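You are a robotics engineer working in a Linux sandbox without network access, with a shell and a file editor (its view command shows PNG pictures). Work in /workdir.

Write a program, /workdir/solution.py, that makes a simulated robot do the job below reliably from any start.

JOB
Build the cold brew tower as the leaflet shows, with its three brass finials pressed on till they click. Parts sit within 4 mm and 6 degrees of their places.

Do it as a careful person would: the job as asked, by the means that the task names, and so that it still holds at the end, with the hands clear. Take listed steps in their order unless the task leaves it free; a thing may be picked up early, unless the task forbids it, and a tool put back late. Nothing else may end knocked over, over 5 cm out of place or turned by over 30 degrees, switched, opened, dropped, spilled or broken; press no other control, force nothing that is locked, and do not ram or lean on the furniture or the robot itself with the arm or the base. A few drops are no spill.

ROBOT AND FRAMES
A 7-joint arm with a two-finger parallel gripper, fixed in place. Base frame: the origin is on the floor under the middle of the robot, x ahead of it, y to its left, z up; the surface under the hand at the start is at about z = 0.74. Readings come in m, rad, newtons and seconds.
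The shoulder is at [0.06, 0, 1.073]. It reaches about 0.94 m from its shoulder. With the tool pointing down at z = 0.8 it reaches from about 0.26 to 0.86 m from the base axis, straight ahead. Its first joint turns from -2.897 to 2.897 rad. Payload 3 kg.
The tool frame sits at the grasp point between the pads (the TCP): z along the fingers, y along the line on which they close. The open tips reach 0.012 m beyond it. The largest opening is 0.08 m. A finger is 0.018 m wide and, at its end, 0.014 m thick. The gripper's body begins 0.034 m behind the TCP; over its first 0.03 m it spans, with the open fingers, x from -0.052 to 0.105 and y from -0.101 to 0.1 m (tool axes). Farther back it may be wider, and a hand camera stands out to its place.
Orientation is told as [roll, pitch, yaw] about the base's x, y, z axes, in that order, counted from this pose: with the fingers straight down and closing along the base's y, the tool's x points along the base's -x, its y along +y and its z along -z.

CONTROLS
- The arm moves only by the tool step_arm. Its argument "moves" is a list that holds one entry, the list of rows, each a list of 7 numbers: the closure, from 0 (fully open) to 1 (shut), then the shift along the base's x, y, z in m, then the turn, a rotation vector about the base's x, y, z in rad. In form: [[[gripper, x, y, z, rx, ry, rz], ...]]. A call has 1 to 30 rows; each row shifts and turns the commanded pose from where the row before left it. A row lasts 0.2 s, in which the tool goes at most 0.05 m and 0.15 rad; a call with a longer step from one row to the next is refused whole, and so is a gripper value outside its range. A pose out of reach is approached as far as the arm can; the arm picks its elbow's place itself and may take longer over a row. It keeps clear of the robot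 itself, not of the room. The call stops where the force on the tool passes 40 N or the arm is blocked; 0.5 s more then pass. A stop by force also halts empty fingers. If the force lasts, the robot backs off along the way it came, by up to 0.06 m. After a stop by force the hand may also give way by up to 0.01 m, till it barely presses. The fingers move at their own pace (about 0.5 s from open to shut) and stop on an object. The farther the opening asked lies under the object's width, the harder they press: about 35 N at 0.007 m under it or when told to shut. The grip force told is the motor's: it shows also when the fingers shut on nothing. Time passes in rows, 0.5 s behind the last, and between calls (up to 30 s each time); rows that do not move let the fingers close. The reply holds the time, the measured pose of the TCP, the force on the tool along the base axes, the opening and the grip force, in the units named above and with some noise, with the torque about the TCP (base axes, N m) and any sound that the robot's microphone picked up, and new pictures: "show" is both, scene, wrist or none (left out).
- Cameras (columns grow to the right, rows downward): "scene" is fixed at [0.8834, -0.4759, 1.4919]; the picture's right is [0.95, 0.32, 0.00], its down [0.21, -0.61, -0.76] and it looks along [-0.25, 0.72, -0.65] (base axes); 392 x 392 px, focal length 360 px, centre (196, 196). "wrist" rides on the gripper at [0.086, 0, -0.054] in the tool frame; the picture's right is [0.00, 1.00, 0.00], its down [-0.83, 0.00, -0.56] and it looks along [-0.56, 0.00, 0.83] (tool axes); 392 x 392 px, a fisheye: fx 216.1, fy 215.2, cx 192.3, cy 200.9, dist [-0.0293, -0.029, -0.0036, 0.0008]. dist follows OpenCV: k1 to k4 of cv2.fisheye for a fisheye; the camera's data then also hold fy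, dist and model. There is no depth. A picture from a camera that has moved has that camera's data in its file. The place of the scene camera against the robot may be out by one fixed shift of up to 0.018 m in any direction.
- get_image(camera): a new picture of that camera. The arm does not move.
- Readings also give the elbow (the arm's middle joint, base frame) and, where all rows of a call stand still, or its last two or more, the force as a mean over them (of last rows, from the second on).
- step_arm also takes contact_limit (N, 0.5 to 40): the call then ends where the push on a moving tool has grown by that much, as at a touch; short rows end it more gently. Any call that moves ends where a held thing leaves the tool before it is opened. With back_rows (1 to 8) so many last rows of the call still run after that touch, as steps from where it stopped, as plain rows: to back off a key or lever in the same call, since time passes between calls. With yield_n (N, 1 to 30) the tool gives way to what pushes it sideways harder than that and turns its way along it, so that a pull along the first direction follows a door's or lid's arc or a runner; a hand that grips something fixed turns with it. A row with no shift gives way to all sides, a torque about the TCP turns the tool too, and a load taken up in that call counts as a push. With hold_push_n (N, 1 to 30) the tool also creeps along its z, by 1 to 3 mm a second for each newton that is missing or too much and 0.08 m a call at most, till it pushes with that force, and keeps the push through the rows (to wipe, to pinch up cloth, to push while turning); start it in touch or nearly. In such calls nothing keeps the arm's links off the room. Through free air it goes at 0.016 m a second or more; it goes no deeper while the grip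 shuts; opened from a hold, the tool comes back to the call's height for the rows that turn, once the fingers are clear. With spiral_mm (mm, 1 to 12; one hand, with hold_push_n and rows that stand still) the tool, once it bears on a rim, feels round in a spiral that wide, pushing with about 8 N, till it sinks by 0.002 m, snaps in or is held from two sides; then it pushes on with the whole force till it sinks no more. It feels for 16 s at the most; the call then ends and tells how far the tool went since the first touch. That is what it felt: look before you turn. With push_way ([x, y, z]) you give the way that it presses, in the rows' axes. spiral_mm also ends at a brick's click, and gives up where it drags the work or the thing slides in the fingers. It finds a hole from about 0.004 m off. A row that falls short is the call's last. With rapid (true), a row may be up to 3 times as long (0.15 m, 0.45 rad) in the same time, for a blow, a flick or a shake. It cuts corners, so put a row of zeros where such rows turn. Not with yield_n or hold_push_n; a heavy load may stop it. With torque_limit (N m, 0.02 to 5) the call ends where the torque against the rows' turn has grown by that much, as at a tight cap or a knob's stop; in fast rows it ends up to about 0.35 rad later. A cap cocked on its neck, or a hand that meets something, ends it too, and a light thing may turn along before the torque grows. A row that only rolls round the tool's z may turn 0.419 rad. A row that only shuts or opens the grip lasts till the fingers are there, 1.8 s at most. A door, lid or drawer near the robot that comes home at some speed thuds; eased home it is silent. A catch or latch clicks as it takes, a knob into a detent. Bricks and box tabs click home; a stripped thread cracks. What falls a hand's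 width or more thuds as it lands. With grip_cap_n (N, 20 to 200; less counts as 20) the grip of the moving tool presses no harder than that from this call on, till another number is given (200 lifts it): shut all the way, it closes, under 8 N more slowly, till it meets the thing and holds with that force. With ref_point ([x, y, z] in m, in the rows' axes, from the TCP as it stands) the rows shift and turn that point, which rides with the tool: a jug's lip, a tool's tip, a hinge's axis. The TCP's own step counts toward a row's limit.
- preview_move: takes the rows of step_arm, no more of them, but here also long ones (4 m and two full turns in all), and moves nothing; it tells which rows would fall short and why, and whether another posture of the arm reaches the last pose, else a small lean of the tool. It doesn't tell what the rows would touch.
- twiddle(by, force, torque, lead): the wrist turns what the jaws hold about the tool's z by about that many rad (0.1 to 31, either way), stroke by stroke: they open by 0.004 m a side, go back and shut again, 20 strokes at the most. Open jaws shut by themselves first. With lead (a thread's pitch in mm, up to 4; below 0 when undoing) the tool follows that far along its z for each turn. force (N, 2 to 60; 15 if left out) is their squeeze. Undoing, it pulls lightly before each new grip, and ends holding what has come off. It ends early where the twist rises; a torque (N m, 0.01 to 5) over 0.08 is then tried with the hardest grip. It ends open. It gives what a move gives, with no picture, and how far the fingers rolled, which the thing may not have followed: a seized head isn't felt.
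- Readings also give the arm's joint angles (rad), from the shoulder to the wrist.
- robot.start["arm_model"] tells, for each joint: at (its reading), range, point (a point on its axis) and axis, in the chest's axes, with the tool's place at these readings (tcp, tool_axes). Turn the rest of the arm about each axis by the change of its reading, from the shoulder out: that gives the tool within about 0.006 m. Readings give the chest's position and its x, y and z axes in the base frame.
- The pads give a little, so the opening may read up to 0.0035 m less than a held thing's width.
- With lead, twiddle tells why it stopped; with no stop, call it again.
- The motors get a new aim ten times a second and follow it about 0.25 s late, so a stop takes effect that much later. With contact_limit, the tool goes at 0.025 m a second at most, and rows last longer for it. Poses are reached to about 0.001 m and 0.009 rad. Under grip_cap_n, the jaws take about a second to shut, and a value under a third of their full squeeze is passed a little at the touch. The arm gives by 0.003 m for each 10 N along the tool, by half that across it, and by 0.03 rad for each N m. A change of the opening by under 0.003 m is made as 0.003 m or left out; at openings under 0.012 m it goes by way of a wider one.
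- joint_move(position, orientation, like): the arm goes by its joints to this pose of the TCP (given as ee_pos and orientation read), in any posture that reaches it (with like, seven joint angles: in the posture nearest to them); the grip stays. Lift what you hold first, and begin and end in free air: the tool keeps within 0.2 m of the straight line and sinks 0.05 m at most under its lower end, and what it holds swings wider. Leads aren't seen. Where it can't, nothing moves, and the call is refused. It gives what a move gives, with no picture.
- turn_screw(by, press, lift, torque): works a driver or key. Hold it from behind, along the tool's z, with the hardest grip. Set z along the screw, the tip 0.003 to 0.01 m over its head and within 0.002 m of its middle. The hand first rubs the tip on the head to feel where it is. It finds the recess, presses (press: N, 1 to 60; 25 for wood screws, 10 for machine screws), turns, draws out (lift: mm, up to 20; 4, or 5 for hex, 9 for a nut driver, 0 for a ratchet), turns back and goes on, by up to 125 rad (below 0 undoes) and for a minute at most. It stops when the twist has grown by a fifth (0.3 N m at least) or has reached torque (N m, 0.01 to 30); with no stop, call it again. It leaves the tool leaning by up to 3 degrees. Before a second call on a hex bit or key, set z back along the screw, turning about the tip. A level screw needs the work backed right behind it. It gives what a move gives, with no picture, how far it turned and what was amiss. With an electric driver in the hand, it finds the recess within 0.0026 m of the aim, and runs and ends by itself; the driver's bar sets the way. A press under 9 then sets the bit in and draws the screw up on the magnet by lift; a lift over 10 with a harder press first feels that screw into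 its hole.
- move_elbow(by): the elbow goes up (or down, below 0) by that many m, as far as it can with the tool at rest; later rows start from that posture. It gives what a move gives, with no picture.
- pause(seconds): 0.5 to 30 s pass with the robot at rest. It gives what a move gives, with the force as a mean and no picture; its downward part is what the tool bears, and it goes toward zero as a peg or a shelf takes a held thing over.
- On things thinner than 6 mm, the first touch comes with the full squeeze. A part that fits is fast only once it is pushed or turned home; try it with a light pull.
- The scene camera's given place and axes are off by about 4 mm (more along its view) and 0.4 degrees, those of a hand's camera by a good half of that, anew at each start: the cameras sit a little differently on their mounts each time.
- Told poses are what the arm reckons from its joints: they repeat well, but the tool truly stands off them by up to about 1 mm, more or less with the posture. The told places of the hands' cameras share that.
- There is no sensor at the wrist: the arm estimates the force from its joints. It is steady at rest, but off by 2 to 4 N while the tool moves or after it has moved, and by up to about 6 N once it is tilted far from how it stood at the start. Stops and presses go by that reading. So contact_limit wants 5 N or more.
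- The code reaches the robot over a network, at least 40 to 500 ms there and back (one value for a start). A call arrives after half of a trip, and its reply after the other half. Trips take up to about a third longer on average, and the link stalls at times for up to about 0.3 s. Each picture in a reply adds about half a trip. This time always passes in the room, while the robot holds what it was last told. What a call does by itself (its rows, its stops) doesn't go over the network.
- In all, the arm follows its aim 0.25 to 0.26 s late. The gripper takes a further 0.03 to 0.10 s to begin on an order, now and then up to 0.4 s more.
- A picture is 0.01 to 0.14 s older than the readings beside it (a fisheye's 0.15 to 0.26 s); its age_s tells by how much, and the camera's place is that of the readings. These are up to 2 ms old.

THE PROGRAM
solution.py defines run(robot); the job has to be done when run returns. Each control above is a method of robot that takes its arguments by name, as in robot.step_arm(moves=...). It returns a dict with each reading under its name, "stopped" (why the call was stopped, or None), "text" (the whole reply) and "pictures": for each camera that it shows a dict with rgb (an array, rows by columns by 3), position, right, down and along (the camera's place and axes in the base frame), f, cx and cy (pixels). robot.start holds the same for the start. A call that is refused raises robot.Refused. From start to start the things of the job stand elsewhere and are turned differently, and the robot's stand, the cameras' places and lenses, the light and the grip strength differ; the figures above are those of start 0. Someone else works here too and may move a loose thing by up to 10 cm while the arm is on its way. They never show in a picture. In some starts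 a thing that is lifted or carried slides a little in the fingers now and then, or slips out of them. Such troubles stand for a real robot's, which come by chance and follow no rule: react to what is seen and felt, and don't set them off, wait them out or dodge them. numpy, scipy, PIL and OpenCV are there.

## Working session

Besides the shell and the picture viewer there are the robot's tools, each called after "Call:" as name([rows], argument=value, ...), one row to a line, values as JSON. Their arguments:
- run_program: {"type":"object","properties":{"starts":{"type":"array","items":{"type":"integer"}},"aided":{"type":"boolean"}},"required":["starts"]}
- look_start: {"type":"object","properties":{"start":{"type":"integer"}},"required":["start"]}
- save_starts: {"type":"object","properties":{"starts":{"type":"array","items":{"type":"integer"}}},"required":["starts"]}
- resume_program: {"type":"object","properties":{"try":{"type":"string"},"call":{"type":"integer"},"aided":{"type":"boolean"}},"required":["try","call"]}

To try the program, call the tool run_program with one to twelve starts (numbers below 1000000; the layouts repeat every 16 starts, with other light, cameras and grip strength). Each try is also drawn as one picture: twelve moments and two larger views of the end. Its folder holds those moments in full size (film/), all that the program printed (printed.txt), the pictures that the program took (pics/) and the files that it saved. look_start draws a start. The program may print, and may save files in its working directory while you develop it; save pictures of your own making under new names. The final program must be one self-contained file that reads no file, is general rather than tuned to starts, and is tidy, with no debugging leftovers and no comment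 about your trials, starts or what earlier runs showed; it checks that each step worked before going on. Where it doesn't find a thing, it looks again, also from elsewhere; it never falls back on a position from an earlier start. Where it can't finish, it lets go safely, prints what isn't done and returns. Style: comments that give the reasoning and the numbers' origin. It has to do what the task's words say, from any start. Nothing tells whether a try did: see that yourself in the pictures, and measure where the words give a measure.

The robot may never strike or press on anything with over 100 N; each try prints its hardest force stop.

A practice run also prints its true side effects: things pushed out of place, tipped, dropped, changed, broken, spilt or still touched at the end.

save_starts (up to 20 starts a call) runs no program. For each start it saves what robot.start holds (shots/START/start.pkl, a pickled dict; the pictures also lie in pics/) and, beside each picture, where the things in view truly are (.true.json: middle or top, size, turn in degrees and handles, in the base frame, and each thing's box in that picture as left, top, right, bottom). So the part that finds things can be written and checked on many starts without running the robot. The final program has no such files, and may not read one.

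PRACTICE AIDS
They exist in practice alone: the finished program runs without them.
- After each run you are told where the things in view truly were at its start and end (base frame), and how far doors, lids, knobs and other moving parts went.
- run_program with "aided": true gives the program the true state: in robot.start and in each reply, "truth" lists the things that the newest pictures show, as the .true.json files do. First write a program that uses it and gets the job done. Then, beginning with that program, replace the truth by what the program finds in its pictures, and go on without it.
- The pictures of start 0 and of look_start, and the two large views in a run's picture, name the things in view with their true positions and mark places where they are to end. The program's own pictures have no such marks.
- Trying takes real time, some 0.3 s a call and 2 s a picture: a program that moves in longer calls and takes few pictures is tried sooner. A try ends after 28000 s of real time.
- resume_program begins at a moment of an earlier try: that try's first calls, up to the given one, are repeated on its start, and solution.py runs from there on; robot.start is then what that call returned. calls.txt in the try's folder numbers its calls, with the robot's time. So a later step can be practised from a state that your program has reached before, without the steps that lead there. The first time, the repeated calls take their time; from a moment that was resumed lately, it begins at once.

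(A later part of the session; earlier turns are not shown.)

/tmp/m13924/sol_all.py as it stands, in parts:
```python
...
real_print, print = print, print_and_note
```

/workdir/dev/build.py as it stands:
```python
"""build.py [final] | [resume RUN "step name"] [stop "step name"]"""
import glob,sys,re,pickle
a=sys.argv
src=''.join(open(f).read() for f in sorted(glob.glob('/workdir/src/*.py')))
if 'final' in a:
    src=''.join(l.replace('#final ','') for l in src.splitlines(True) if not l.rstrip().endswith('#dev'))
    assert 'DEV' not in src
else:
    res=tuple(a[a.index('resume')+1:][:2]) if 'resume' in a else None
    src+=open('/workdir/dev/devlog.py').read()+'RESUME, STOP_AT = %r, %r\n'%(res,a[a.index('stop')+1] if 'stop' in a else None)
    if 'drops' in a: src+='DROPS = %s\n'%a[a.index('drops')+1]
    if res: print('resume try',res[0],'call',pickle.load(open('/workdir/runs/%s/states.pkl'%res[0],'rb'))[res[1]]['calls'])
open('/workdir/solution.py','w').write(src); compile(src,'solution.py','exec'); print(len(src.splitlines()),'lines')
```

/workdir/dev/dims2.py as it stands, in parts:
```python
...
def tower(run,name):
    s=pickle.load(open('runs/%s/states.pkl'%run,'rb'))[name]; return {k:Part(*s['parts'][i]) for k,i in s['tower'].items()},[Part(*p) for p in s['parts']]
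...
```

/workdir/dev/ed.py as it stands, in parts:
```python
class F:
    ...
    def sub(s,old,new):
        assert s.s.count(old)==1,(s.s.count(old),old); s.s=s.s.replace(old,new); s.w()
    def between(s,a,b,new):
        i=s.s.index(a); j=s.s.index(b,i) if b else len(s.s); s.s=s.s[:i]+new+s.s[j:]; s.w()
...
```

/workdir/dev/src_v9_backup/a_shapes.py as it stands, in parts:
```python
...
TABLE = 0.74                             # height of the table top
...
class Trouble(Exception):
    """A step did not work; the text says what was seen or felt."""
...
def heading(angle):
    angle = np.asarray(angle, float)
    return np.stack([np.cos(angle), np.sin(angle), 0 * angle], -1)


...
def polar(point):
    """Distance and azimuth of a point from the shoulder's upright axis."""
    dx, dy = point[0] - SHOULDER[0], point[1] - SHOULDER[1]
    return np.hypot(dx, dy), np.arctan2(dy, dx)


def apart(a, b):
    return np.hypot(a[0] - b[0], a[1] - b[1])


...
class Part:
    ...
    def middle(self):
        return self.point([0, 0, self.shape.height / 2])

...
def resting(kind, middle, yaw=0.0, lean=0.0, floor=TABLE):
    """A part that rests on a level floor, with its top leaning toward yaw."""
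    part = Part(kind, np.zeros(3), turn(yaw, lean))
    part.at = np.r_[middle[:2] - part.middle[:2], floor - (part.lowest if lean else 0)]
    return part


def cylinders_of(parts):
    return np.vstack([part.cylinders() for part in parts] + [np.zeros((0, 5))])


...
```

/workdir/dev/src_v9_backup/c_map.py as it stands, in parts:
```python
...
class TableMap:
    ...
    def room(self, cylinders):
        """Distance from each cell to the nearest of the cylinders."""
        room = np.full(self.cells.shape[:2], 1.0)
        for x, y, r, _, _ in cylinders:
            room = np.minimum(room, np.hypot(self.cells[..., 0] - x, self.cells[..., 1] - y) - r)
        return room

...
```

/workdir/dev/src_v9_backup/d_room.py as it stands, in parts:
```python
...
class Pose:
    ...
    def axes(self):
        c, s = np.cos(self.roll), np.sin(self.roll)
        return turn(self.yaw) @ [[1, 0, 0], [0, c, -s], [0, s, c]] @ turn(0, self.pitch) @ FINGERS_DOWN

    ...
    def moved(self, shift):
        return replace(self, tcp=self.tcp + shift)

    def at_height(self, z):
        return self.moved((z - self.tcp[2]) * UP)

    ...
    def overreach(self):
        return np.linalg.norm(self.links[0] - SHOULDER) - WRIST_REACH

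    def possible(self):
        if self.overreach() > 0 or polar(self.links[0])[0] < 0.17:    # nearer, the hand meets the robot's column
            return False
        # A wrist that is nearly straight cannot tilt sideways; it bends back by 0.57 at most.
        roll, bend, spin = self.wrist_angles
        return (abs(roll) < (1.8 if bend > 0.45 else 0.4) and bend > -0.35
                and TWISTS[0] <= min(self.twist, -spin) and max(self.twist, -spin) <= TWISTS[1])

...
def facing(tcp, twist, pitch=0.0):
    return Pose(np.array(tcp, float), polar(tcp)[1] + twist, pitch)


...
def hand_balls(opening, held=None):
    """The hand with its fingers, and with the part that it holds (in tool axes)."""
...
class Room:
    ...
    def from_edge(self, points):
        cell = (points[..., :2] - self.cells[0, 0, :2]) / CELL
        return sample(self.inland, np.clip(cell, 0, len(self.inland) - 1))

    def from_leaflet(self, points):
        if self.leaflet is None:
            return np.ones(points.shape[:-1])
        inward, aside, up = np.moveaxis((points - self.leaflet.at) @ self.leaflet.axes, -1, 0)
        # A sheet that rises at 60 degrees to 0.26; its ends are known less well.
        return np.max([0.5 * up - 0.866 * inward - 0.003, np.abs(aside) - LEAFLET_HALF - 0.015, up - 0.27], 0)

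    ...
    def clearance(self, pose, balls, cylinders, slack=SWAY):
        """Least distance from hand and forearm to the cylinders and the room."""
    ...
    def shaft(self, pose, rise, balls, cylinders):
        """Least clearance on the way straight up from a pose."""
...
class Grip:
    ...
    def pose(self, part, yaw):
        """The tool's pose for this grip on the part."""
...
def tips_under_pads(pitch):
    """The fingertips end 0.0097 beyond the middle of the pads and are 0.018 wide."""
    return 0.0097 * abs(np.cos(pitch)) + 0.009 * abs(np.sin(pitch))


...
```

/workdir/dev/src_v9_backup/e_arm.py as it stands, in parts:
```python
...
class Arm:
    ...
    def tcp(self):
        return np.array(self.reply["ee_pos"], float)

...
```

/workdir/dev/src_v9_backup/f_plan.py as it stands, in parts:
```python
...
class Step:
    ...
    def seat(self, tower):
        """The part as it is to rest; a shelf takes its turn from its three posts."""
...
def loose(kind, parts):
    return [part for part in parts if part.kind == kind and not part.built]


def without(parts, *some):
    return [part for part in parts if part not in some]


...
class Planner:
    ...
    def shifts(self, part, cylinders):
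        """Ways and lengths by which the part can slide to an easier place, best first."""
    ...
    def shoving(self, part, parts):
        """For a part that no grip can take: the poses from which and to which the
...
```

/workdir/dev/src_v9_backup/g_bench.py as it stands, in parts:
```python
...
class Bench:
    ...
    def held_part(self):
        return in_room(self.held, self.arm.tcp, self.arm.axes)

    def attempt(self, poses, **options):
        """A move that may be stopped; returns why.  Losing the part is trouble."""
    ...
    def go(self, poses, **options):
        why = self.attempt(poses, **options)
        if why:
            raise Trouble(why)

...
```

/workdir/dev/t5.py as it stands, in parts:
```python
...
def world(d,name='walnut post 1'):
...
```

```bash
cd /workdir && awk '$1>=1664 && $1<=1683 || /PRINT/' runs/044_start232/notes.txt | cut -c1-260; cat src/d_room.py
```

```text
PRINT filter: the filter slipped out of the fingers
PRINT beech post 1: the beech post slipped out of the fingers
PRINT upper shelf: the shelf slipped out of the fingers
PRINT finial 3: the finial slipped out of the fingers
PRINT needle: the needle slipped out of the fingers
 1664   hand   blue lid      sup 0.00 d [-0.  0.  0.] [0. 0. 0.] pts [24, 60, 21, 53]
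 1664   hover  water glass   sup 0.47 d [-0.2  0.3  0.1] [0. 0. 0.]
 1664   rod    needle        sup 0.43 d [-0.  -0.1 -0. ] [ 7. -2.  0.]
 1669 miss [ 0.248  0.491 43.555] servo 0.8 0.7 0.6
 1672 down stopped in row 7:  [ 7.588  2.138 39.155] [0.2, -1.1, -1.4]
 1673   hand   blue lid      sup 0.00 d [ 0.8 -0.3 -0.4] [ -0. -79.   0.] pts [15, 32, 13, 48]
 1673 SLID blue lid hand [-0.889 -0.319  0.076] [15, 32, 13, 48]
 1673   !! peck blue lid 38.8927
 1675   !! None {'out of reach, approached as far as the arm can': 'row 3 (row 3: the arm is stretched; short by 0.004 m and 0.017 rad)'} [ 0.47  0.93 -0.07  0.44  0.05  2.14 -0.02]
PRINT blue lid: out of reach, approached as far as the arm can
 1676   !! None {'out of reach, approached as far as the arm can': 'row 2 (row 2: the arm is stretched; short by 0.006 m and 0.0 rad)'} [ 0.47  0.9  -0.06  0.48  0.04  2.13 -0.02]
PRINT blue lid: out of reach, approached as far as the arm can
 1678   !! None {'out of reach, approached as far as the arm can': 'row 2 (row 2: the arm is stretched; short by 0.007 m and 0.0 rad)'} [ 0.47  0.93 -0.06  0.42  0.04  2.17 -0.01]
PRINT blue lid: out of reach, approached as far as the arm can
 1680   !! None {'out of reach, approached as far as the arm can': 'row 2 (row 2: the arm is stretched; short by 0.007 m and 0.0 rad)'} [ 0.47  0.91 -0.06  0.45  0.04  2.16 -0.02]
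PRINT blue lid: out of reach, approached as far as the arm can
 1681   !! None {'out of reach, approached as far as the arm can': 'row 2 (row 2: the arm is stretched; short by 0.007 m and 0.0 rad)'} [ 0.47  0.87 -0.05  0.5   0.04  2.14 -0.02]
PRINT blue lid: out of reach, approached as far as the arm can
 1682   !! None {'out of reach, approached as far as the arm can': 'row 2 (row 2: the arm is stretched; short by 0.006 m and 0.0 rad)'} [ 0.46  0.83 -0.03  0.57  0.02  2.12 -0.01]
PRINT blue lid: out of reach, approached as far as the arm can
PRINT The tower is built.

# --------------------------------------------------------------------------
# Where the hand may go: reach, clearance, grips and routes.
# --------------------------------------------------------------------------

WRIST_REACH = 0.708         # shoulder to wrist; the links add up to 0.719
TWISTS = (-1.85, 3.4)       # tool yaw less azimuth that the last joint allows, 0.2 to spare
TIPS = 0.0127               # how far the fingertips reach beyond the TCP
AMPLE = 0.012               # clearance beyond which a grip gets no better
TIGHT = 0.003               # least clearance that is accepted


def cross(a, b):
    return np.array([a[1] * b[2] - a[2] * b[1], a[2] * b[0] - a[0] * b[2], a[0] * b[1] - a[1] * b[0]])


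def angle_about(axis, start, end):
    return np.arctan2(cross(start, end) @ axis, start @ end)


@dataclass
class Pose:
    """A pose of the tool.  At twist 0 the camera is on the robot's side of the
    fingers; a positive pitch raises the camera and tips the fingers toward it.
    It rolls only round a lying glass; else the pads stay flat on upright sides."""
    tcp: np.ndarray
    yaw: float
    pitch: float = 0.0
    roll: float = 0.0

    @cached_property
    def axes(self):
        c, s = np.cos(self.roll), np.sin(self.roll)
        return turn(self.yaw) @ [[1, 0, 0], [0, c, -s], [0, s, c]] @ turn(0, self.pitch) @ FINGERS_DOWN

    @property
    def twist(self):
        """Counted within the last joint's travel, so it is unambiguous."""
        middle = np.mean(TWISTS)
        return middle + wrap(self.yaw - polar(self.tcp)[1] - middle)

    @property
    def camera(self):
        return self.tcp + self.axes @ [0.086, 0, -0.054]

    def sees(self, point):
        """Whether the point is well inside the wrist picture, which ends at 0.92 rad."""
        sight = (point - self.camera) @ self.axes
        return sight @ [-0.56, 0, 0.83] > np.cos(0.72) * np.linalg.norm(sight)

    def moved(self, shift):
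        return replace(self, tcp=self.tcp + shift)

    def at_height(self, z):
        return self.moved((z - self.tcp[2]) * UP)

    @cached_property
    def links(self):
        """Wrist and elbow, the wrist's cross axis and the forearm's axis, with the
        elbow at its highest.  From the arm's model: the wrist lies 0.207 behind
        the TCP and 0.088 aside, the links are 0.327 and 0.393 long, and the
        forearm's axis passes 0.21 rad over the elbow."""
        fingers, azimuth, dip = self.axes[:, 2], polar(self.tcp)[1], 0.5
        for _ in range(4):
            ahead, level = turn(azimuth, dip).T[:2]
            left = cross(ahead, fingers)
            if ahead @ fingers > 0.85 and left @ level < 0:    # the wrist bends back rather than rolling over
                left = -left
            left += 0.01 * (level - fingers * (level @ fingers))
            left /= np.linalg.norm(left)
            wrist = self.tcp - 0.207 * fingers - 0.088 * cross(fingers, left)
            (r, azimuth), rise = polar(wrist), wrist[2] - SHOULDER[2]
            length = min(np.hypot(r, rise), 0.719)
            at_wrist = np.arccos(min((length ** 2 + 0.393 ** 2 - 0.327 ** 2) / (2 * length * 0.393), 1))
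            dip = 0.21 - np.arctan2(rise, r) + at_wrist
        return wrist, wrist - 0.393 * turn(azimuth, dip - 0.21)[:, 0], left, turn(azimuth, dip)[:, 0]

    @property
    def wrist_angles(self):
        """The angles of the last three joints."""
        wrist, _, left, ahead = self.links
        across, fingers, level = self.axes[:, 1], self.axes[:, 2], heading(polar(wrist)[1] + np.pi / 2)
        return (angle_about(ahead, level, left), angle_about(left, ahead, fingers),
                wrap(angle_about(fingers, left, across) + self.twist) - self.twist)

    def overreach(self):
        return np.linalg.norm(self.links[0] - SHOULDER) - WRIST_REACH

    def possible(self):
        if self.overreach() > 0 or polar(self.links[0])[0] < 0.17:    # nearer, the hand meets the robot's column
            return False
        # A wrist that is nearly straight cannot tilt sideways; it bends back by 0.57 at most.
        roll, bend, spin = self.wrist_angles
        return (abs(roll) < (1.8 if bend > 0.45 else 0.4) and bend > -0.35
                and TWISTS[0] <= min(self.twist, -spin) and max(self.twist, -spin) <= TWISTS[1])

    def within_reach(self):
        pose = self
        while pose.overreach() > 0 and polar(pose.tcp)[0] > 0.3:
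            pose = pose.moved(-heading(polar(pose.tcp)[1]) * (pose.overreach() + 0.001))
        return pose


def facing(tcp, twist, pitch=0.0):
    return Pose(np.array(tcp, float), polar(tcp)[1] + twist, pitch)


def box_points(x, y, z, step=0.007):
    """Points on the faces of a box, as balls of no size."""
    axes = [np.linspace(*limits, int(np.ceil(abs(limits[1] - limits[0]) / step)) + 1) for limits in (x, y, z)]
    grid = np.stack(np.meshgrid(*axes, [0.0], indexing="ij"), -1)[:, :, :, 0]
    skin = np.ones(grid.shape[:3], bool)
    skin[1:-1, 1:-1, 1:-1] = False
    return grid[skin]


# The hand in tool axes as balls (x, y, z, r), from the data sheet and from
# scene pictures: body, its thicker top, a box at the back, the camera with its
# stalk, then the arm's last link and the handle on it.
HAND = np.vstack([box_points((-0.021, 0.021), (-0.101, 0.101), (-0.035, -0.065), 0.009),
                  box_points((-0.028, 0.028), (-0.101, 0.101), (-0.08, -0.115), 0.014),
                  box_points((-0.053, -0.028), (-0.016, 0.016), (-0.048, -0.09), 0.009),
                  box_points((0.07, 0.112), (-0.016, 0.016), (-0.048, -0.09), 0.009),
                  [[0.045, 0, -0.1, 0.018], [0.07, 0, -0.095, 0.018], [0, 0, -0.15, 0.048],
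                   [0, -0.06, -0.14, 0.036], [0, 0, -0.21, 0.06]]])
FINGER = np.vstack([box_points((-0.010, 0.010), (0, 0.015), (TIPS, -0.008), 0.005),
                    box_points((-0.011, 0.011), (0.002, 0.022), (-0.014, -0.019), 0.006),
                    box_points((-0.011, 0.011), (0.002, 0.027), (-0.025, -0.035), 0.006)])


def hand_balls(opening, held=None):
    """The hand with its fingers, and with the part that it holds (in tool axes)."""
    finger = FINGER + [0, opening / 2, 0, 0]
    balls = [HAND, finger, finger * [1, -1, 1, 1]]
    for x, y, r, bottom, top in held.shape.solid if held else ():
        bottom -= max(held.shape.overlap - 0.02, 0)    # it may have slid by more than a route leaves free
        # Rings up the side, and more under the bottom, where a pin could strike.
        rings = [(r, z) for z in np.linspace(bottom, top, 2 + int((top - bottom) / 0.015))]
        for radius, z in rings + [(radius, bottom) for radius in np.arange(r - 0.009, 0, -0.009)]:
            points = held.point(heading(np.linspace(0, 2 * np.pi, 6 + int(radius / 0.002), False)) * radius + [x, y, z])
            balls.append(np.c_[points, np.zeros(len(points))])
    return np.vstack(balls)


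# The forearm as balls (to the left of the wrist, back from it, r), from scene
# pictures.  It holds the wrist by a wide plate on its left.
FOREARM = np.array([[0, 0, 0.056], [0.04, 0, 0.06], [0.08, 0, 0.06], [0.095, 0.05, 0.042], [0.09, 0.09, 0.036],
                    [0.08, 0.135, 0.036], [0.05, 0.18, 0.046], [0, 0.22, 0.062], [0, 0.28, 0.062], [0, 0.34, 0.07]])
SWAY = 0.012      # how far the forearm strays from the model with the elbow set right,
DRIFT = 0.032     # and after a long way, on which the elbow drifts aside


def forearm_balls(pose, slack):
    wrist, _, left, ahead = pose.links
    return np.c_[wrist + FOREARM[:, :1] * left - FOREARM[:, 1:2] * ahead, FOREARM[:, 2] + slack]


class Room:
    """The fixed surroundings: the leaflet, and the wall behind the table."""

    def __init__(self, table_map, leaflet):
        self.cells, self.inland, self.leaflet = table_map.cells, table_map.inland, leaflet
        self.caution = 0.0    # more room is left after each unforeseen contact

    def from_edge(self, points):
        cell = (points[..., :2] - self.cells[0, 0, :2]) / CELL
        return sample(self.inland, np.clip(cell, 0, len(self.inland) - 1))

    def from_leaflet(self, points):
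        if self.leaflet is None:
            return np.ones(points.shape[:-1])
        inward, aside, up = np.moveaxis((points - self.leaflet.at) @ self.leaflet.axes, -1, 0)
        # A sheet that rises at 60 degrees to 0.26; its ends are known less well.
        return np.max([0.5 * up - 0.866 * inward - 0.003, np.abs(aside) - LEAFLET_HALF - 0.015, up - 0.27], 0)

    def is_free(self, points):
        """Whether points are over the table and in front of the leaflet, by the
        few millimetres to which those are known."""
        return (self.from_edge(points) > 0.005) & (self.from_leaflet(points) > 0.005)

    def clearance(self, pose, balls, cylinders, slack=SWAY):
        """Least distance from hand and forearm to the cylinders and the room."""
        hand = np.c_[balls[:, :3] @ pose.axes.T + pose.tcp, balls[:, 3]]
        balls = np.vstack([hand, forearm_balls(pose, slack + self.caution)])
        points, radii = balls[:, :3], balls[:, 3]
        bulk = np.r_[:len(HAND), -len(FOREARM):0]    # only fingers and part are meant to come near the table
        least = min((self.from_leaflet(points) - radii).min(), (points[bulk, 2] - radii[bulk]).min() - TABLE)
        far = np.hypot(*(points - SHOULDER)[:, :2].T) > 0.9    # only there can the table end at a wall
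        if far.any():
            least = min(least, (self.from_edge(points[far]) - radii[far]).min())
        low = points[:, 2] - radii < cylinders[:, 4].max(initial=0) + 0.05
        if low.any():
            points, radii = points[low].astype(np.float32), radii[low]
            # The hand spans 0.22 from the TCP at most; beyond that only tall things can meet the forearm.
            near = np.abs(cylinders[:, :2] - pose.tcp[:2]).max(1) - cylinders[:, 2] < 0.22
            x, y, r, bottom, top = cylinders[near | (cylinders[:, 4] > TABLE + 0.1)].T[:, :, None].astype(np.float32)
            out = np.hypot(points[:, 0] - x, points[:, 1] - y) - r
            over = np.maximum(points[:, 2] - top, bottom - points[:, 2])
            gaps = np.hypot(np.maximum(out, 0), np.maximum(over, 0)) + np.minimum(np.maximum(out, over), 0)
            least = (gaps - radii).min(initial=least)
        return least

    def shaft(self, pose, rise, balls, cylinders):
        """Least clearance on the way straight up from a pose."""
        if not pose.possible() or not pose.moved(rise * UP).possible():
            return -1.0
        least = 1.0
        for lift in np.linspace(0, rise, 2 + int(rise / 0.02)):
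            least = min(least, self.clearance(pose.moved(lift * UP), balls, cylinders))
            if least < 0:
                break
        return least

    def risk(self, start, goal, held, cylinders):
        """What a fall of the held part between two poses may cost: more from high
        up, and most over other things or the table's edge."""
        points = np.array([pose.tcp + pose.axes @ held.middle for pose in [start] + sweep(start, goal)])
        gaps = np.minimum(distance_to(points, cylinders), self.from_edge(points) - 0.03) - held.shape.radius
        return apart(start.tcp, goal.tcp) * (ramp(gaps, 0.015, -0.005).mean() + max(start.tcp[2], goal.tcp[2]) - TABLE)

    def stopover(self, start, goal, held, balls, cylinders):
        """A pose as low as the start, near the goal, by way of which the held part
        runs less risk than on the direct way; None if there is none."""
        ring = [facing(goal.at_height(start.tcp[2]).tcp + r * way, goal.twist, goal.pitch)
                for r in (0.17, 0.22, 0.28) for way in heading(np.arange(24) * np.pi / 12)]
        risks = [(self.risk(start, pose, held, cylinders) + self.risk(pose, goal, held, cylinders), pose)
                 for pose in ring if pose.possible() and apart(pose.tcp, start.tcp) > 0.05]
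        direct = self.risk(start, goal, held, cylinders)
        for risk, pose in sorted(risks, key=lambda option: option[0]):
            if risk < direct - 0.005 and self.shaft(pose, max(goal.tcp[2] - pose.tcp[2], 0), balls, cylinders) > 0.025:
                return pose
        return None

    def route(self, start, goal, balls, cylinders):
        """Legs of poses from start to goal: up, across and down, as low as is
        safe, and bowed toward the robot if the tower is in the way."""
        ends = [(pose, min(self.clearance(pose, balls, cylinders), 0.02)) for pose in (start, goal)]

        def spare(pose, slack):
            # 25 mm are wanted in passing; near the ends, what the ends allow.
            wanted = min([0.025 + self.caution]
                         + [gap - 0.002 + 0.3 * (apart(pose.tcp, end.tcp) + 0.1 * abs(wrap(pose.yaw - end.yaw)))
                            for end, gap in ends])
            return self.clearance(pose, balls, cylinders, slack) - wanted

        lowest, best = max(start.tcp[2], goal.tcp[2]), (-np.inf, None)
        far = apart(start.tcp, goal.tcp) > 0.11
        slacks = SWAY, DRIFT if far or abs(start.twist - goal.twist) > 0.3 else SWAY, SWAY
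        if far:
            lowest = max(lowest, passing_height(start, balls), passing_height(goal, balls))
        options = product(np.arange(lowest, max(lowest, 1.25) + 0.01, 0.025), (0, 0.12, 0.3))    # the tower ends at 1.1
        for height, bow in sorted(options, key=lambda option: option[0] + 0.6 * option[1]):
            high = start.at_height(height), goal.at_height(height)
            legs = [sweep(start, high[0]), sweep(*high, bow), sweep(high[1], goal)]
            worst = np.inf
            for pose, slack in ((pose, slack) for leg, slack in zip(legs, slacks) for pose in leg):
                worst = min(worst, spare(pose, slack))
                if worst < best[0]:
                    break
            if worst >= 0:
                return legs
            best = max(best, (worst, legs), key=lambda b: b[0])
        if best[0] < -0.012:
            raise Trouble("no clear way for the hand")
        return best[1]


def passing_height(pose, balls):
    """Loose parts may be moved unseen, so long ways lead over the tallest (0.08)."""
    return TABLE + 0.09 - (balls[:, :3] @ pose.axes[2]).min()


def sweep(start, goal, bow=0.0):
    """Poses round the shoulder from start to goal, 2.5 cm or 0.1 rad apart."""
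    first, last = (np.array([*polar(end.tcp), end.tcp[2], end.twist, end.pitch, end.roll]) for end in (start, goal))
    change = np.abs(last - first)
    length = np.linalg.norm(change[:3] * [1, max(first[0], last[0]), 1]) + 2 * bow
    count = int(np.ceil(max(length / 0.025, (change[1] + change[3:].sum()) / 0.1) - 1e-6))
    poses = []
    for share in np.arange(1, count + 1) / max(count, 1):
        r, azimuth, z, twist, pitch, roll = first + share * (last - first)
        r = max(r - bow * np.sin(np.pi * share), min(r, 0.36))
        poses.append(Pose(heading(azimuth) * r + [*SHOULDER[:2], z], azimuth + twist, pitch, roll).within_reach())
    return poses


@dataclass(frozen=True)
class Grip:
    """How the tool stands to a part while that is upright.  arm is, for a shelf,
    the angle of the gripped arm from the tool's yaw.  Round parts are taken at
    their middle, or with the TCP a little behind it; a lying one maybe lower
    down than usual, or with the tool rolled round it."""
    kind: str
    pitch: float
    arm: float = 0.0
    behind: float = 0.0
    lower: float = 0.0
    roll: float = 0.0

    @property
    def opening(self):
        """5 mm a side to come straight down with, for which rolled jaws open wider."""
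        return SHAPES[self.kind].width + 0.010 + 0.028 * abs(self.roll)

    @property
    def hold(self):
        """Height of the pads' middle over the part's foot: as low as the fingertips
        may go, with the end that is nearer to the palm still 3 mm from it."""
        shape, cos, sin = SHAPES[self.kind], np.cos(self.pitch), abs(np.sin(self.pitch))
        by_palm = [(top if cos > 0 else bottom) - (0.035 - r * sin) / cos for _, _, r, bottom, top in shape.solid]
        return (max if cos > 0 else min)(shape.tips + tips_under_pads(self.pitch) - self.lower, *by_palm)

    def pose(self, part, yaw):
        """The tool's pose for this grip on the part."""
        pads = part.point([0, 0, self.hold]) + self.behind * heading(yaw)
        pose = Pose(pads, yaw, self.pitch + lean_toward(part, yaw), self.roll)
        if part.lying:    # the fingertips, 0.015 thick, stay 1 mm over what it lies on
            tips = tips_under_pads(pose.pitch) * np.cos(self.roll) + (self.opening / 2 + 0.015) * abs(np.sin(self.roll))
            back = UP - np.tan(self.roll) * heading(yaw + np.pi / 2)
            pose = pose.moved(max(part.lowest + 0.001 + tips - pose.tcp[2], 0) * back)
        if self.kind == "shelf":
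            pose = pose.moved(0.053 * heading(yaw + self.arm))    # between the ring and the arm's hole
        return pose.moved(-0.003 * pose.axes[:, 2])    # the middle of the pads lies so far beyond the TCP

    def poses(self, part):
        """From all sides that the part allows; for a round one every 10 degrees."""
        if part.lying:
            yaws = part.yaw + np.array([0, np.pi])
        elif self.kind == "shelf":
            yaws = part.yaw + THIRDS - self.arm
        else:
            yaws = polar(part.at)[1] + np.arange(-10, 20) * np.pi / 18
        return [self.pose(part, yaw) for yaw in yaws]


def tips_under_pads(pitch):
    """The fingertips end 0.0097 beyond the middle of the pads and are 0.018 wide."""
    return 0.0097 * abs(np.cos(pitch)) + 0.009 * abs(np.sin(pitch))


def lean_toward(part, yaw):
    """The pitch that a tool with this yaw needs to follow a lying part's lean."""
    return np.arctan2(part.axes[:, 2] @ heading(yaw), part.axes[2, 2]) if part.lying else 0.0


def in_tool(part, tcp, axes):
    return replace(part, at=(part.at - tcp) @ axes, axes=axes.T @ part.axes)


def in_room(held, tcp, axes):
    return replace(held, at=tcp + axes @ held.at, axes=axes @ held.axes)
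```

```bash
cd /workdir/dev && python3 - <<'E'
from ed import F
f=F('g')
f.sub('''        """Straight up to the pose's height.  After a push, the first try only
        takes the load off, as the commanded pose lies deep."""
        for _ in range(3):
            if self.arm.tcp[2] < pose.tcp[2] - 0.002:
                self.go([replace(pose, tcp=self.arm.pose.at_height(pose.tcp[2]).tcp)], step=0.006)
''','''        """Straight up to the pose's height, or as far as the arm reaches.  After a
        push, the first try only takes the load off, as the commanded pose lies deep."""
        for _ in range(3):
            if self.arm.tcp[2] < pose.tcp[2] - 0.002:
                why = self.attempt([replace(pose, tcp=self.arm.pose.at_height(pose.tcp[2]).tcp)], step=0.006)
                if why and not why.startswith("out of reach"):
                    raise Trouble(why)
''')
f=F('h')
f.sub('''        part = step.seat(self.tower)
        part = replace(part, at=np.r_[self.held_part().at[:2], part.at[2]])
''','''        part, foot = step.seat(self.tower), self.held_part().at
        # No hole has 2.5 mm of play: a part that went in so far aside hung askew in the fingers.
        if apart(foot, part.at) < 0.0025 or not step.gates[-1]:
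            part = replace(part, at=np.r_[foot[:2], part.at[2]])
        else:
            part = replace(part)
''')
E
cat ed.py; cd ..; grep -n "No hole has" -B3 -A8 src/h_job.py; awk '/=== needle/,0' runs/041_start121/notes.txt | cut -c1-220 | head -70
```

```text
class F:
    def __init__(s,name): s.p=name if '/' in name else __import__('glob').glob('/workdir/src/%s_*.py'%name)[0]; s.s=open(s.p).read()
    def sub(s,old,new):
        assert s.s.count(old)==1,(s.s.count(old),old); s.s=s.s.replace(old,new); s.w()
    def between(s,a,b,new):
        i=s.s.index(a); j=s.s.index(b,i) if b else len(s.s); s.s=s.s[:i]+new+s.s[j:]; s.w()
    def w(s): open(s.p,'w').write(s.s)
273-        for number in range(len(step.gates)):
274-            self.pass_gate(step, pose.yaw, number)
275-        part, foot = step.seat(self.tower), self.held_part().at
276:        # No hole has 2.5 mm of play: a part that went in so far aside hung askew in the fingers.
277-        if apart(foot, part.at) < 0.0025 or not step.gates[-1]:
278-            part = replace(part, at=np.r_[foot[:2], part.at[2]])
279-        else:
280-            part = replace(part)
281-        clear = self.arm.pose.moved(max(lift_for(part) + 0.013, step.caged * (step.gates[0] + HOVER)) * UP)
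282-        self.held, self.way_out = None, clear.tcp[2]
283-        self.parts.append(part)
284-        self.arm.jaws(self.grip.opening)
 1008 === needle (call 453)
 1008 plan needle r 0.79 twist 0.00 pitch 0.00 lower 0.00
 1015   locate needle        sup 0.74 d [-1.5 -0.8  0. ] [0. 0. 0.]
 1017   locate needle        sup 0.77 d [-0.1 -0.2  0.1] [0. 0. 0.]
 1022 gripped needle 0.0095 26.9 servo 0.9
 1022   ref    needle        sup 0.67 d [ 0.2 -0.   0.1] [-0. -0. -0.]
 1029   !! stopped in row 7: the held thing left the tool; the commanded pose is now the measured one {'heard': 'thud'} [ 0.77  0.64 -0.09  1.51  0.06  0.99 -0.04]
PRINT needle: the needle slipped out of the fingers
 1034   rated 59/0.90(0.772 0.530 0.745 y-1.37 l1.57) 52/0.85(0.772 0.528 0.745 y1.77 l1.57) 50/0.82(0.770 0.529 0.747 y-1.39 l1.55) 49/0.81(0.771 0.529 0.746 y-1.36 l1.59)
 1034 again needle [0.772 0.53  0.745] lean 1.57 sup 0.90
 1042   rated 63/0.88(0.769 0.529 0.748 y-1.39 l1.55) 54/0.82(0.769 0.527 0.748 y1.76 l1.58) 44/0.72(0.770 0.529 0.747 y-1.35 l1.60) 43/0.72(0.772 0.529 0.745 y1.76 l1.57)
 1042 again close needle [0.769 0.529 0.748] lean 1.55 yaw -1.39 sup 0.88
 1042   locate needle        sup 0.84 d [-0.2  0.7 -0. ] [ 0. -0.  1.]
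 1042   locate needle        sup 0.59 d [ 0.1 -0.1  0. ] [ 0.  0. -8.]
PRINT needle: no room for a grip on the needle
PRINT needle: no room for a grip on the needle
PRINT needle: no room for a grip on the needle
PRINT needle: no room for a grip on the needle
PRINT needle: no room for a grip on the needle
 1069   locate base          sup 0.56 d [0.6 0.1 0.4] [ 0. -0.  2.]
PRINT Not done: gave up on the needle; still to be placed: needle, blue lid
```

```bash
cd /workdir/dev && python3 - <<'E'
from ed import F
f=F('h')
f.between('''        part, foot = step.seat(self.tower), self.held_part().at''','''        clear = self.arm.pose.moved(max(lift_for''','''        seat, foot = step.seat(self.tower), self.held_part().at
        # No hole has 2.5 mm of play: a part that went in farther aside hung askew in the fingers.
        askew = step.gates[-1] and apart(foot, seat.at) > 0.0025
        part = replace(seat, at=seat.at if askew else np.r_[foot[:2], seat.at[2]])
''')
E
cat mc2.py; cat ld.py
```

```text
"""mc2.py half n 'step;step' spread : as mc.py, with shoves"""
from mc import *
def recover2(B,step,p,rng):
    log=[]
    for k in range(4):
        ok,out=recover(B,step); log+=out
        if ok or p not in B.parts: return ok,log
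        t=time.time(); s=B.planner.shoving(p,B.parts)
        if s is None: return False,log+['NOSHOVE %.0fs'%(time.time()-t)]
        pose,end=s; stroke=end.tcp-pose.tcp; L=np.linalg.norm(stroke); log.append('shove %.2f p%.1f %.0fs'%(L,pose.pitch,time.time()-t))
        n=resting(p.kind,p.middle+stroke*(1-.015/L),p.yaw+rng.normal(0,.3),p.lean); p.at,p.axes=n.at,n.axes
    return False,log
def case2(d,name,i,spread):
    B=world(d,name); step=[s for s in B.steps if s.name==name][0]
    rng=np.random.default_rng([int(d.split('start')[1]),len(name),i,7]); base=B.tower['base']
    pl=B.planner.plan(loose(step.kind,B.parts),B.parts,step,step.seat(B.tower)); p=pl[0] if pl else loose(step.kind,B.parts)[0]
    while True:
        at=p.at+(base.at-p.at)*rng.uniform(0,.8)+heading(rng.uniform(0,7))*rng.uniform(*spread)
        n=resting(p.kind,at,rng.uniform(0,7),rng.choice(p.shape.lies) if p.shape.lies else 0)
        a,b=n.cylinders(),cylinders_of(without(B.parts,p))
        gap=(np.hypot(a[:,None,0]-b[:,0],a[:,None,1]-b[:,1])-a[:,None,2]-b[:,2])[:,b[:,3]<TABLE+.05]
        if gap.min()>0 and B.room.from_edge(n.middle[None])[0]>.01 and B.room.from_leaflet(n.middle[None])[0]>.03: break
    p.at,p.axes,p.racked=n.at,n.axes,False
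    return B,step,p,rng
if __name__=='__main__':
    half,n,names=int(sys.argv[1]),int(sys.argv[2]),sys.argv[3].split(';'); spread=eval(sys.argv[4]) if len(sys.argv)>4 else (.0,.08)
    only=open('/tmp/only.txt').read() if len(sys.argv)>5 else None
    for d in RUNS[half:16:2]:
        for name in names:
            for i in range(n):
                if only and '%s %s %d'%(d[-11:],name,i) not in only: continue
                B,step,p,rng=case2(d,name,i,spread); t=time.time(); base=B.tower['base']
                desc='r %.2f dbase %.2f rel %.1f'%(polar(p.middle)[0],apart(p.middle,base.at),wrap(p.yaw-polar(p.middle)[1]))
                ok,out=recover2(B,step,p,rng)
                print('OK  ' if ok else 'FAIL',d[-11:],name,i,desc,'t %.0f'%(time.time()-t),out,flush=True)
import sys,glob,json,os,pickle; sys.path.insert(0,'/workdir'); sys.path.insert(0,'/workdir/dev')
import numpy as np, cv2
from mont import mont
np.set_printoptions(suppress=True,precision=2,linewidth=170)
src=''.join(open(f).read() for f in sorted(glob.glob('/workdir/src/*.py')))
src+=open('/workdir/dev/devlog.py').read(); os.makedirs('/tmp/m%d'%os.getpid(),exist_ok=True); open('/tmp/m%d/sol_all.py'%os.getpid(),'w').write(src); sys.path.insert(0,'/tmp/m%d'%os.getpid())
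from sol_all import *
import sol_all as S
print=real_print
CT=np.array([0.086,0,-0.054]); CA=np.array([[0,1,0],[-.8266,0,-.5628],[-.5628,0,.8266]])
def loadreply(path,opening=0.08):
    c=json.load(open(path.replace('.png','.json'))); c['rgb']=cv2.imread(path)[...,::-1].copy()
    cam='wrist' if 'wrist' in path else 'scene'
    R=np.array([c['right'],c['down'],c['along']]).T@CA; u,_,vt=np.linalg.svd(R); R=u@vt
    return {'pictures':{cam:c},'ee_pos':np.array(c['position'])-R@CT,'orientation':Rotation.from_matrix(R@FINGERS_DOWN).as_euler('xyz'),'opening':opening}
def loadview(path,mount=np.zeros(7),opening=0.08):
    return View(loadreply(path,opening),'wrist' if 'wrist' in path else 'scene',mount)
def overlay(view,parts,others=(),scale=3,box=None,mask=False,gain=1.0):
    im=(view.rgb[...,::-1]*gain).clip(0,255)
    if mask: im=im*(0.6+0.4*view.free[...,None])
    im=cv2.resize(im.astype(np.uint8),None,fx=scale,fy=scale,interpolation=cv2.INTER_CUBIC); U=[]
    for k,p in enumerate(parts):
        pts,_=visible_outline(view,p,[o for o in others if o is not p]); uv=view.project(p.point(pts)); U.append(uv)
        for q in uv: cv2.circle(im,(int((q[0]+.5)*scale*8-4),int((q[1]+.5)*scale*8-4)),5,[(0,255,0),(0,255,255),(255,0,255)][k%3],-1,cv2.LINE_AA,3)
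    if box:
        uv=np.vstack(U); m=np.clip((uv.min(0)+uv.max(0))/2 if len(uv) else np.array([196,196]),box/2,392-box/2); a=((m-box/2)*scale).astype(int); im=im[a[1]:a[1]+int(box*scale),a[0]:a[0]+int(box*scale)]
    return im
NAMES={'round tower base':'base','long walnut post':'walnut post','short beech post':'beech post','three-armed shelf':'shelf','cork coaster':'coaster','straight glass carafe':'carafe','white drip lid':'white lid','short grounds glass':'grounds glass','stemmed steel filter':'filter','red shower lid':'red lid','tall water glass':'water glass'}
```

View /workdir/runs/041_start121/film.png

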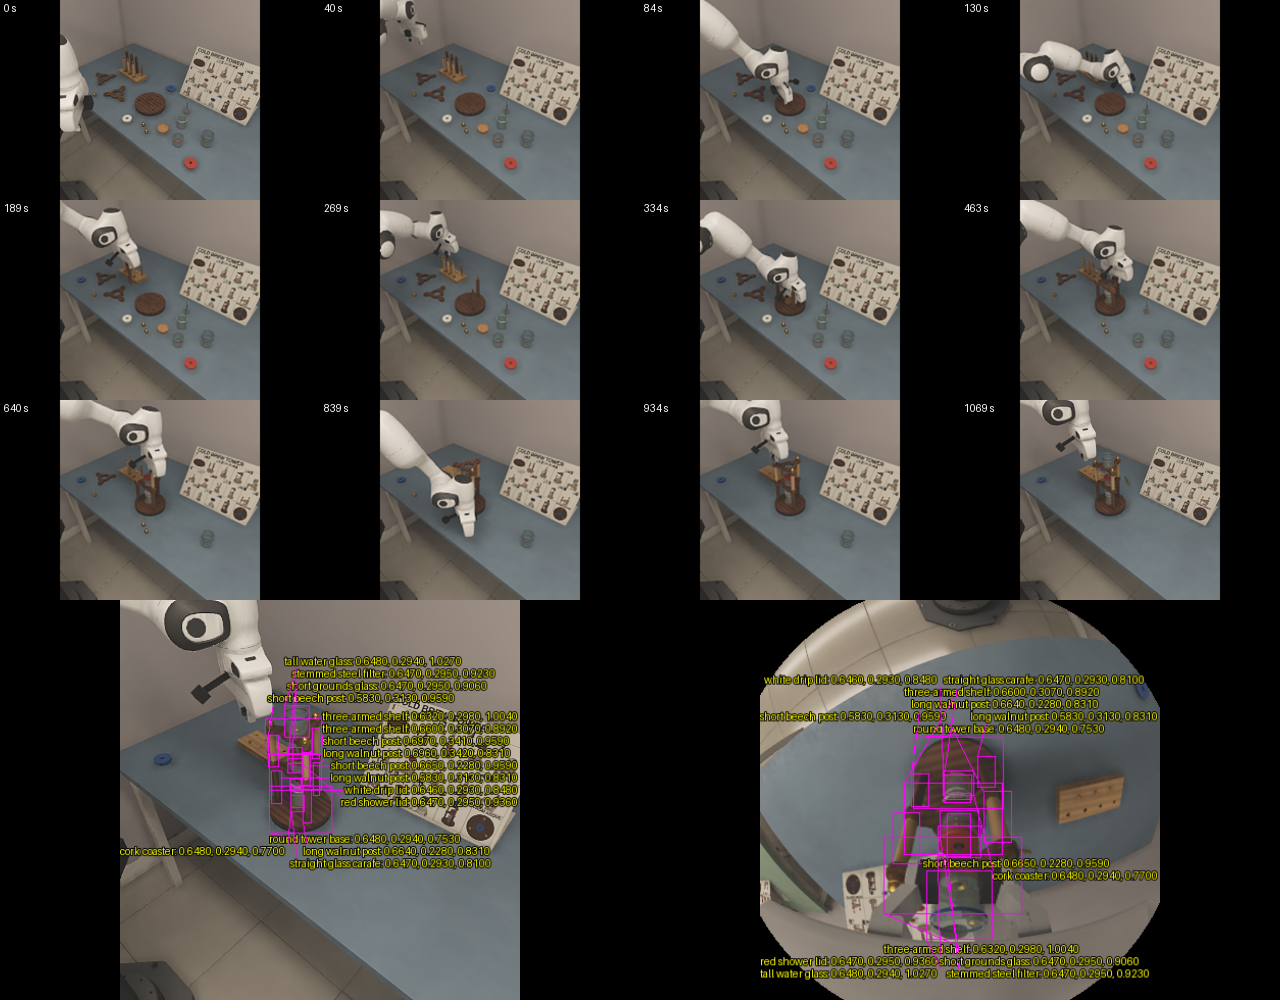

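```bash
cd /workdir/dev && sed -n 1,40p mc.py && cat > t70.py <<'E'
from mc import *
B=world('/workdir/runs/041_start121','needle'); step=[s for s in B.steps if s.name=='needle'][0]
p=loose('needle',B.parts)[0]; n=resting('needle',np.array([.769,.529,0]),-1.39,np.pi/2); p.at,p.axes,p.racked=n.at,n.axes,False
print('polar',polar(p.middle),'edge',B.room.from_edge(p.middle[None]),'leaflet',B.room.from_leaflet(p.middle[None]),B.room.leaflet.at,B.room.leaflet.yaw,'base',B.tower['base'].at)
others=cylinders_of(without(B.parts,p))
print([(np.round(w[:2],2),l) for w,l in B.planner.shifts(p,others)][:8])
print(B.planner.shoving(p,B.parts))
# what limits touching poses
for pitch in (0,-.35,-.6,-.8,-1.05,.5):
  for tw in (0,np.pi/2,np.pi,-np.pi/2):
    for end in (.0,.35,-.35):
      t=p.middle+end*.105*p.axes[:,2]+.02*heading(polar(p.middle)[1])
      pose=facing(np.r_[t[:2],TABLE+.003+tips_under_pads(pitch)],tw,pitch)
      if pose.possible(): print(pitch,round(tw,2),end,'over %.3f'%pose.overreach(),'clear %.3f'%B.room.clearance(pose,hand_balls(0),others),'room only %.3f'%B.room.clearance(pose,hand_balls(0),np.zeros((0,5))), 'shaft %.3f'%B.room.shaft(pose,.08,hand_balls(0),others))
E
OMP_NUM_THREADS=1 python3 t70.py
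```

```text
"""mc.py half n 'step;step' [spread] : parts fallen near where they stood; can the planner recover?"""
from t5 import *
RUNS=[]
for k in range(16):
    c=[d for d in sorted(glob.glob('/workdir/runs/03[2-9]_start*')+glob.glob('/workdir/runs/029_start*')) if int(d.split('start')[1])%16==k and 'blue lid' in pickle.load(open(d+'/states.pkl','rb'))]
    if c: RUNS.append(c[0])
RUNS.append('/workdir/runs/032_start70')
def fallen(B,step,rng,spread):
    pl=B.planner.plan(loose(step.kind,B.parts),B.parts,step,step.seat(B.tower))
    p=pl[0] if pl else loose(step.kind,B.parts)[0]
    while True:
        at=p.at+heading(rng.uniform(0,7))*rng.uniform(*spread)
        n=resting(p.kind,at,rng.uniform(0,7),p.shape.lies or 0)
        a,b=n.cylinders(),cylinders_of(without(B.parts,p))
        gap=np.hypot(a[:,None,0]-b[:,0],a[:,None,1]-b[:,1])-a[:,None,2]-b[:,2]
        gap=gap[:,b[:,3]<TABLE+.05]
        if gap.min()>0 and B.room.from_edge(n.middle[None])[0]>.01 and B.room.from_leaflet(n.middle[None])[0]>.03: break
    p.at,p.axes,p.racked=n.at,n.axes,False
    return p
def recover(B,step):
    P=B.planner; out=[]; B.parked=[]
    for _ in range(13):
        c=P.clearing(B.parts,B.tower,B.parked)
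        if c is None: break
        p,st=c; spot=st.place; pl=P.plan([p],B.parts,st,spot)
        if pl is None: out.append('NOPLAN '+p.kind); break
        out.append('%s p%.0f%s'%(p.kind,np.degrees(pl[1].pitch),' L' if spot.lying else '')); B.parts.remove(p); B.parts.append(spot); B.parked+=[] if spot.lying else [spot]
    ok=all(P.plan([q],B.parts,step,step.seat(B.tower)) for q in loose(step.kind,B.parts) if q.lying) and P.plan(loose(step.kind,B.parts),B.parts,step,step.seat(B.tower))
    return bool(ok),out
def case(d,name,i,spread):
    B=world(d,name); step=[s for s in B.steps if s.name==name][0]
    rng=np.random.default_rng([int(d.split('start')[1]),len(name),i]); return B,step,fallen(B,step,rng,spread)
if __name__=='__main__':
    half,n,names=int(sys.argv[1]),int(sys.argv[2]),sys.argv[3].split(';'); spread=eval(sys.argv[4]) if len(sys.argv)>4 else (.02,.07)
    for d in RUNS[half::2]:
        for name in names:
            if name not in pickle.load(open(d+'/states.pkl','rb')): continue
            for i in range(n):
                B,step,p=case(d,name,i,spread); t=time.time(); base=B.tower['base']
                desc='r %.2f dbase %.2f rel %.1f'%(polar(p.middle)[0],apart(p.middle,base.at),wrap(p.yaw-polar(p.middle)[1]))
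polar (np.float64(0.8846027356955212), np.float64(0.6410141141468599)) edge [0.262] leaflet [0.135] [0.99 0.24 0.74] 0.8 base [0.648 0.293 0.74 ]
[(array([-1.,  0.]), 0.1), (array([-0.97, -0.26]), 0.1), (array([-0.97,  0.26]), 0.06), (array([-0.87, -0.5 ]), 0.1), (array([-1.,  0.]), 0.06), (array([-0.97,  0.26]), 0.1), (array([-0.87,  0.5 ]), 0.06), (array([-0.97, -0.26]), 0.06)]
None
```

```bash
cd /workdir && python3 dev/build.py drops '{"walnut post 2":[(0,14)],"coaster":[(0,12)],"carafe":[(0,12)],"lower shelf":[(0,10)],"grounds glass":[(0,12)],"red lid":[(0,12)],"water glass":[(0,12)]}' && python3 -c "import ast;ast.parse(open('solution.py').read())"
```

```text
2532 lines
```

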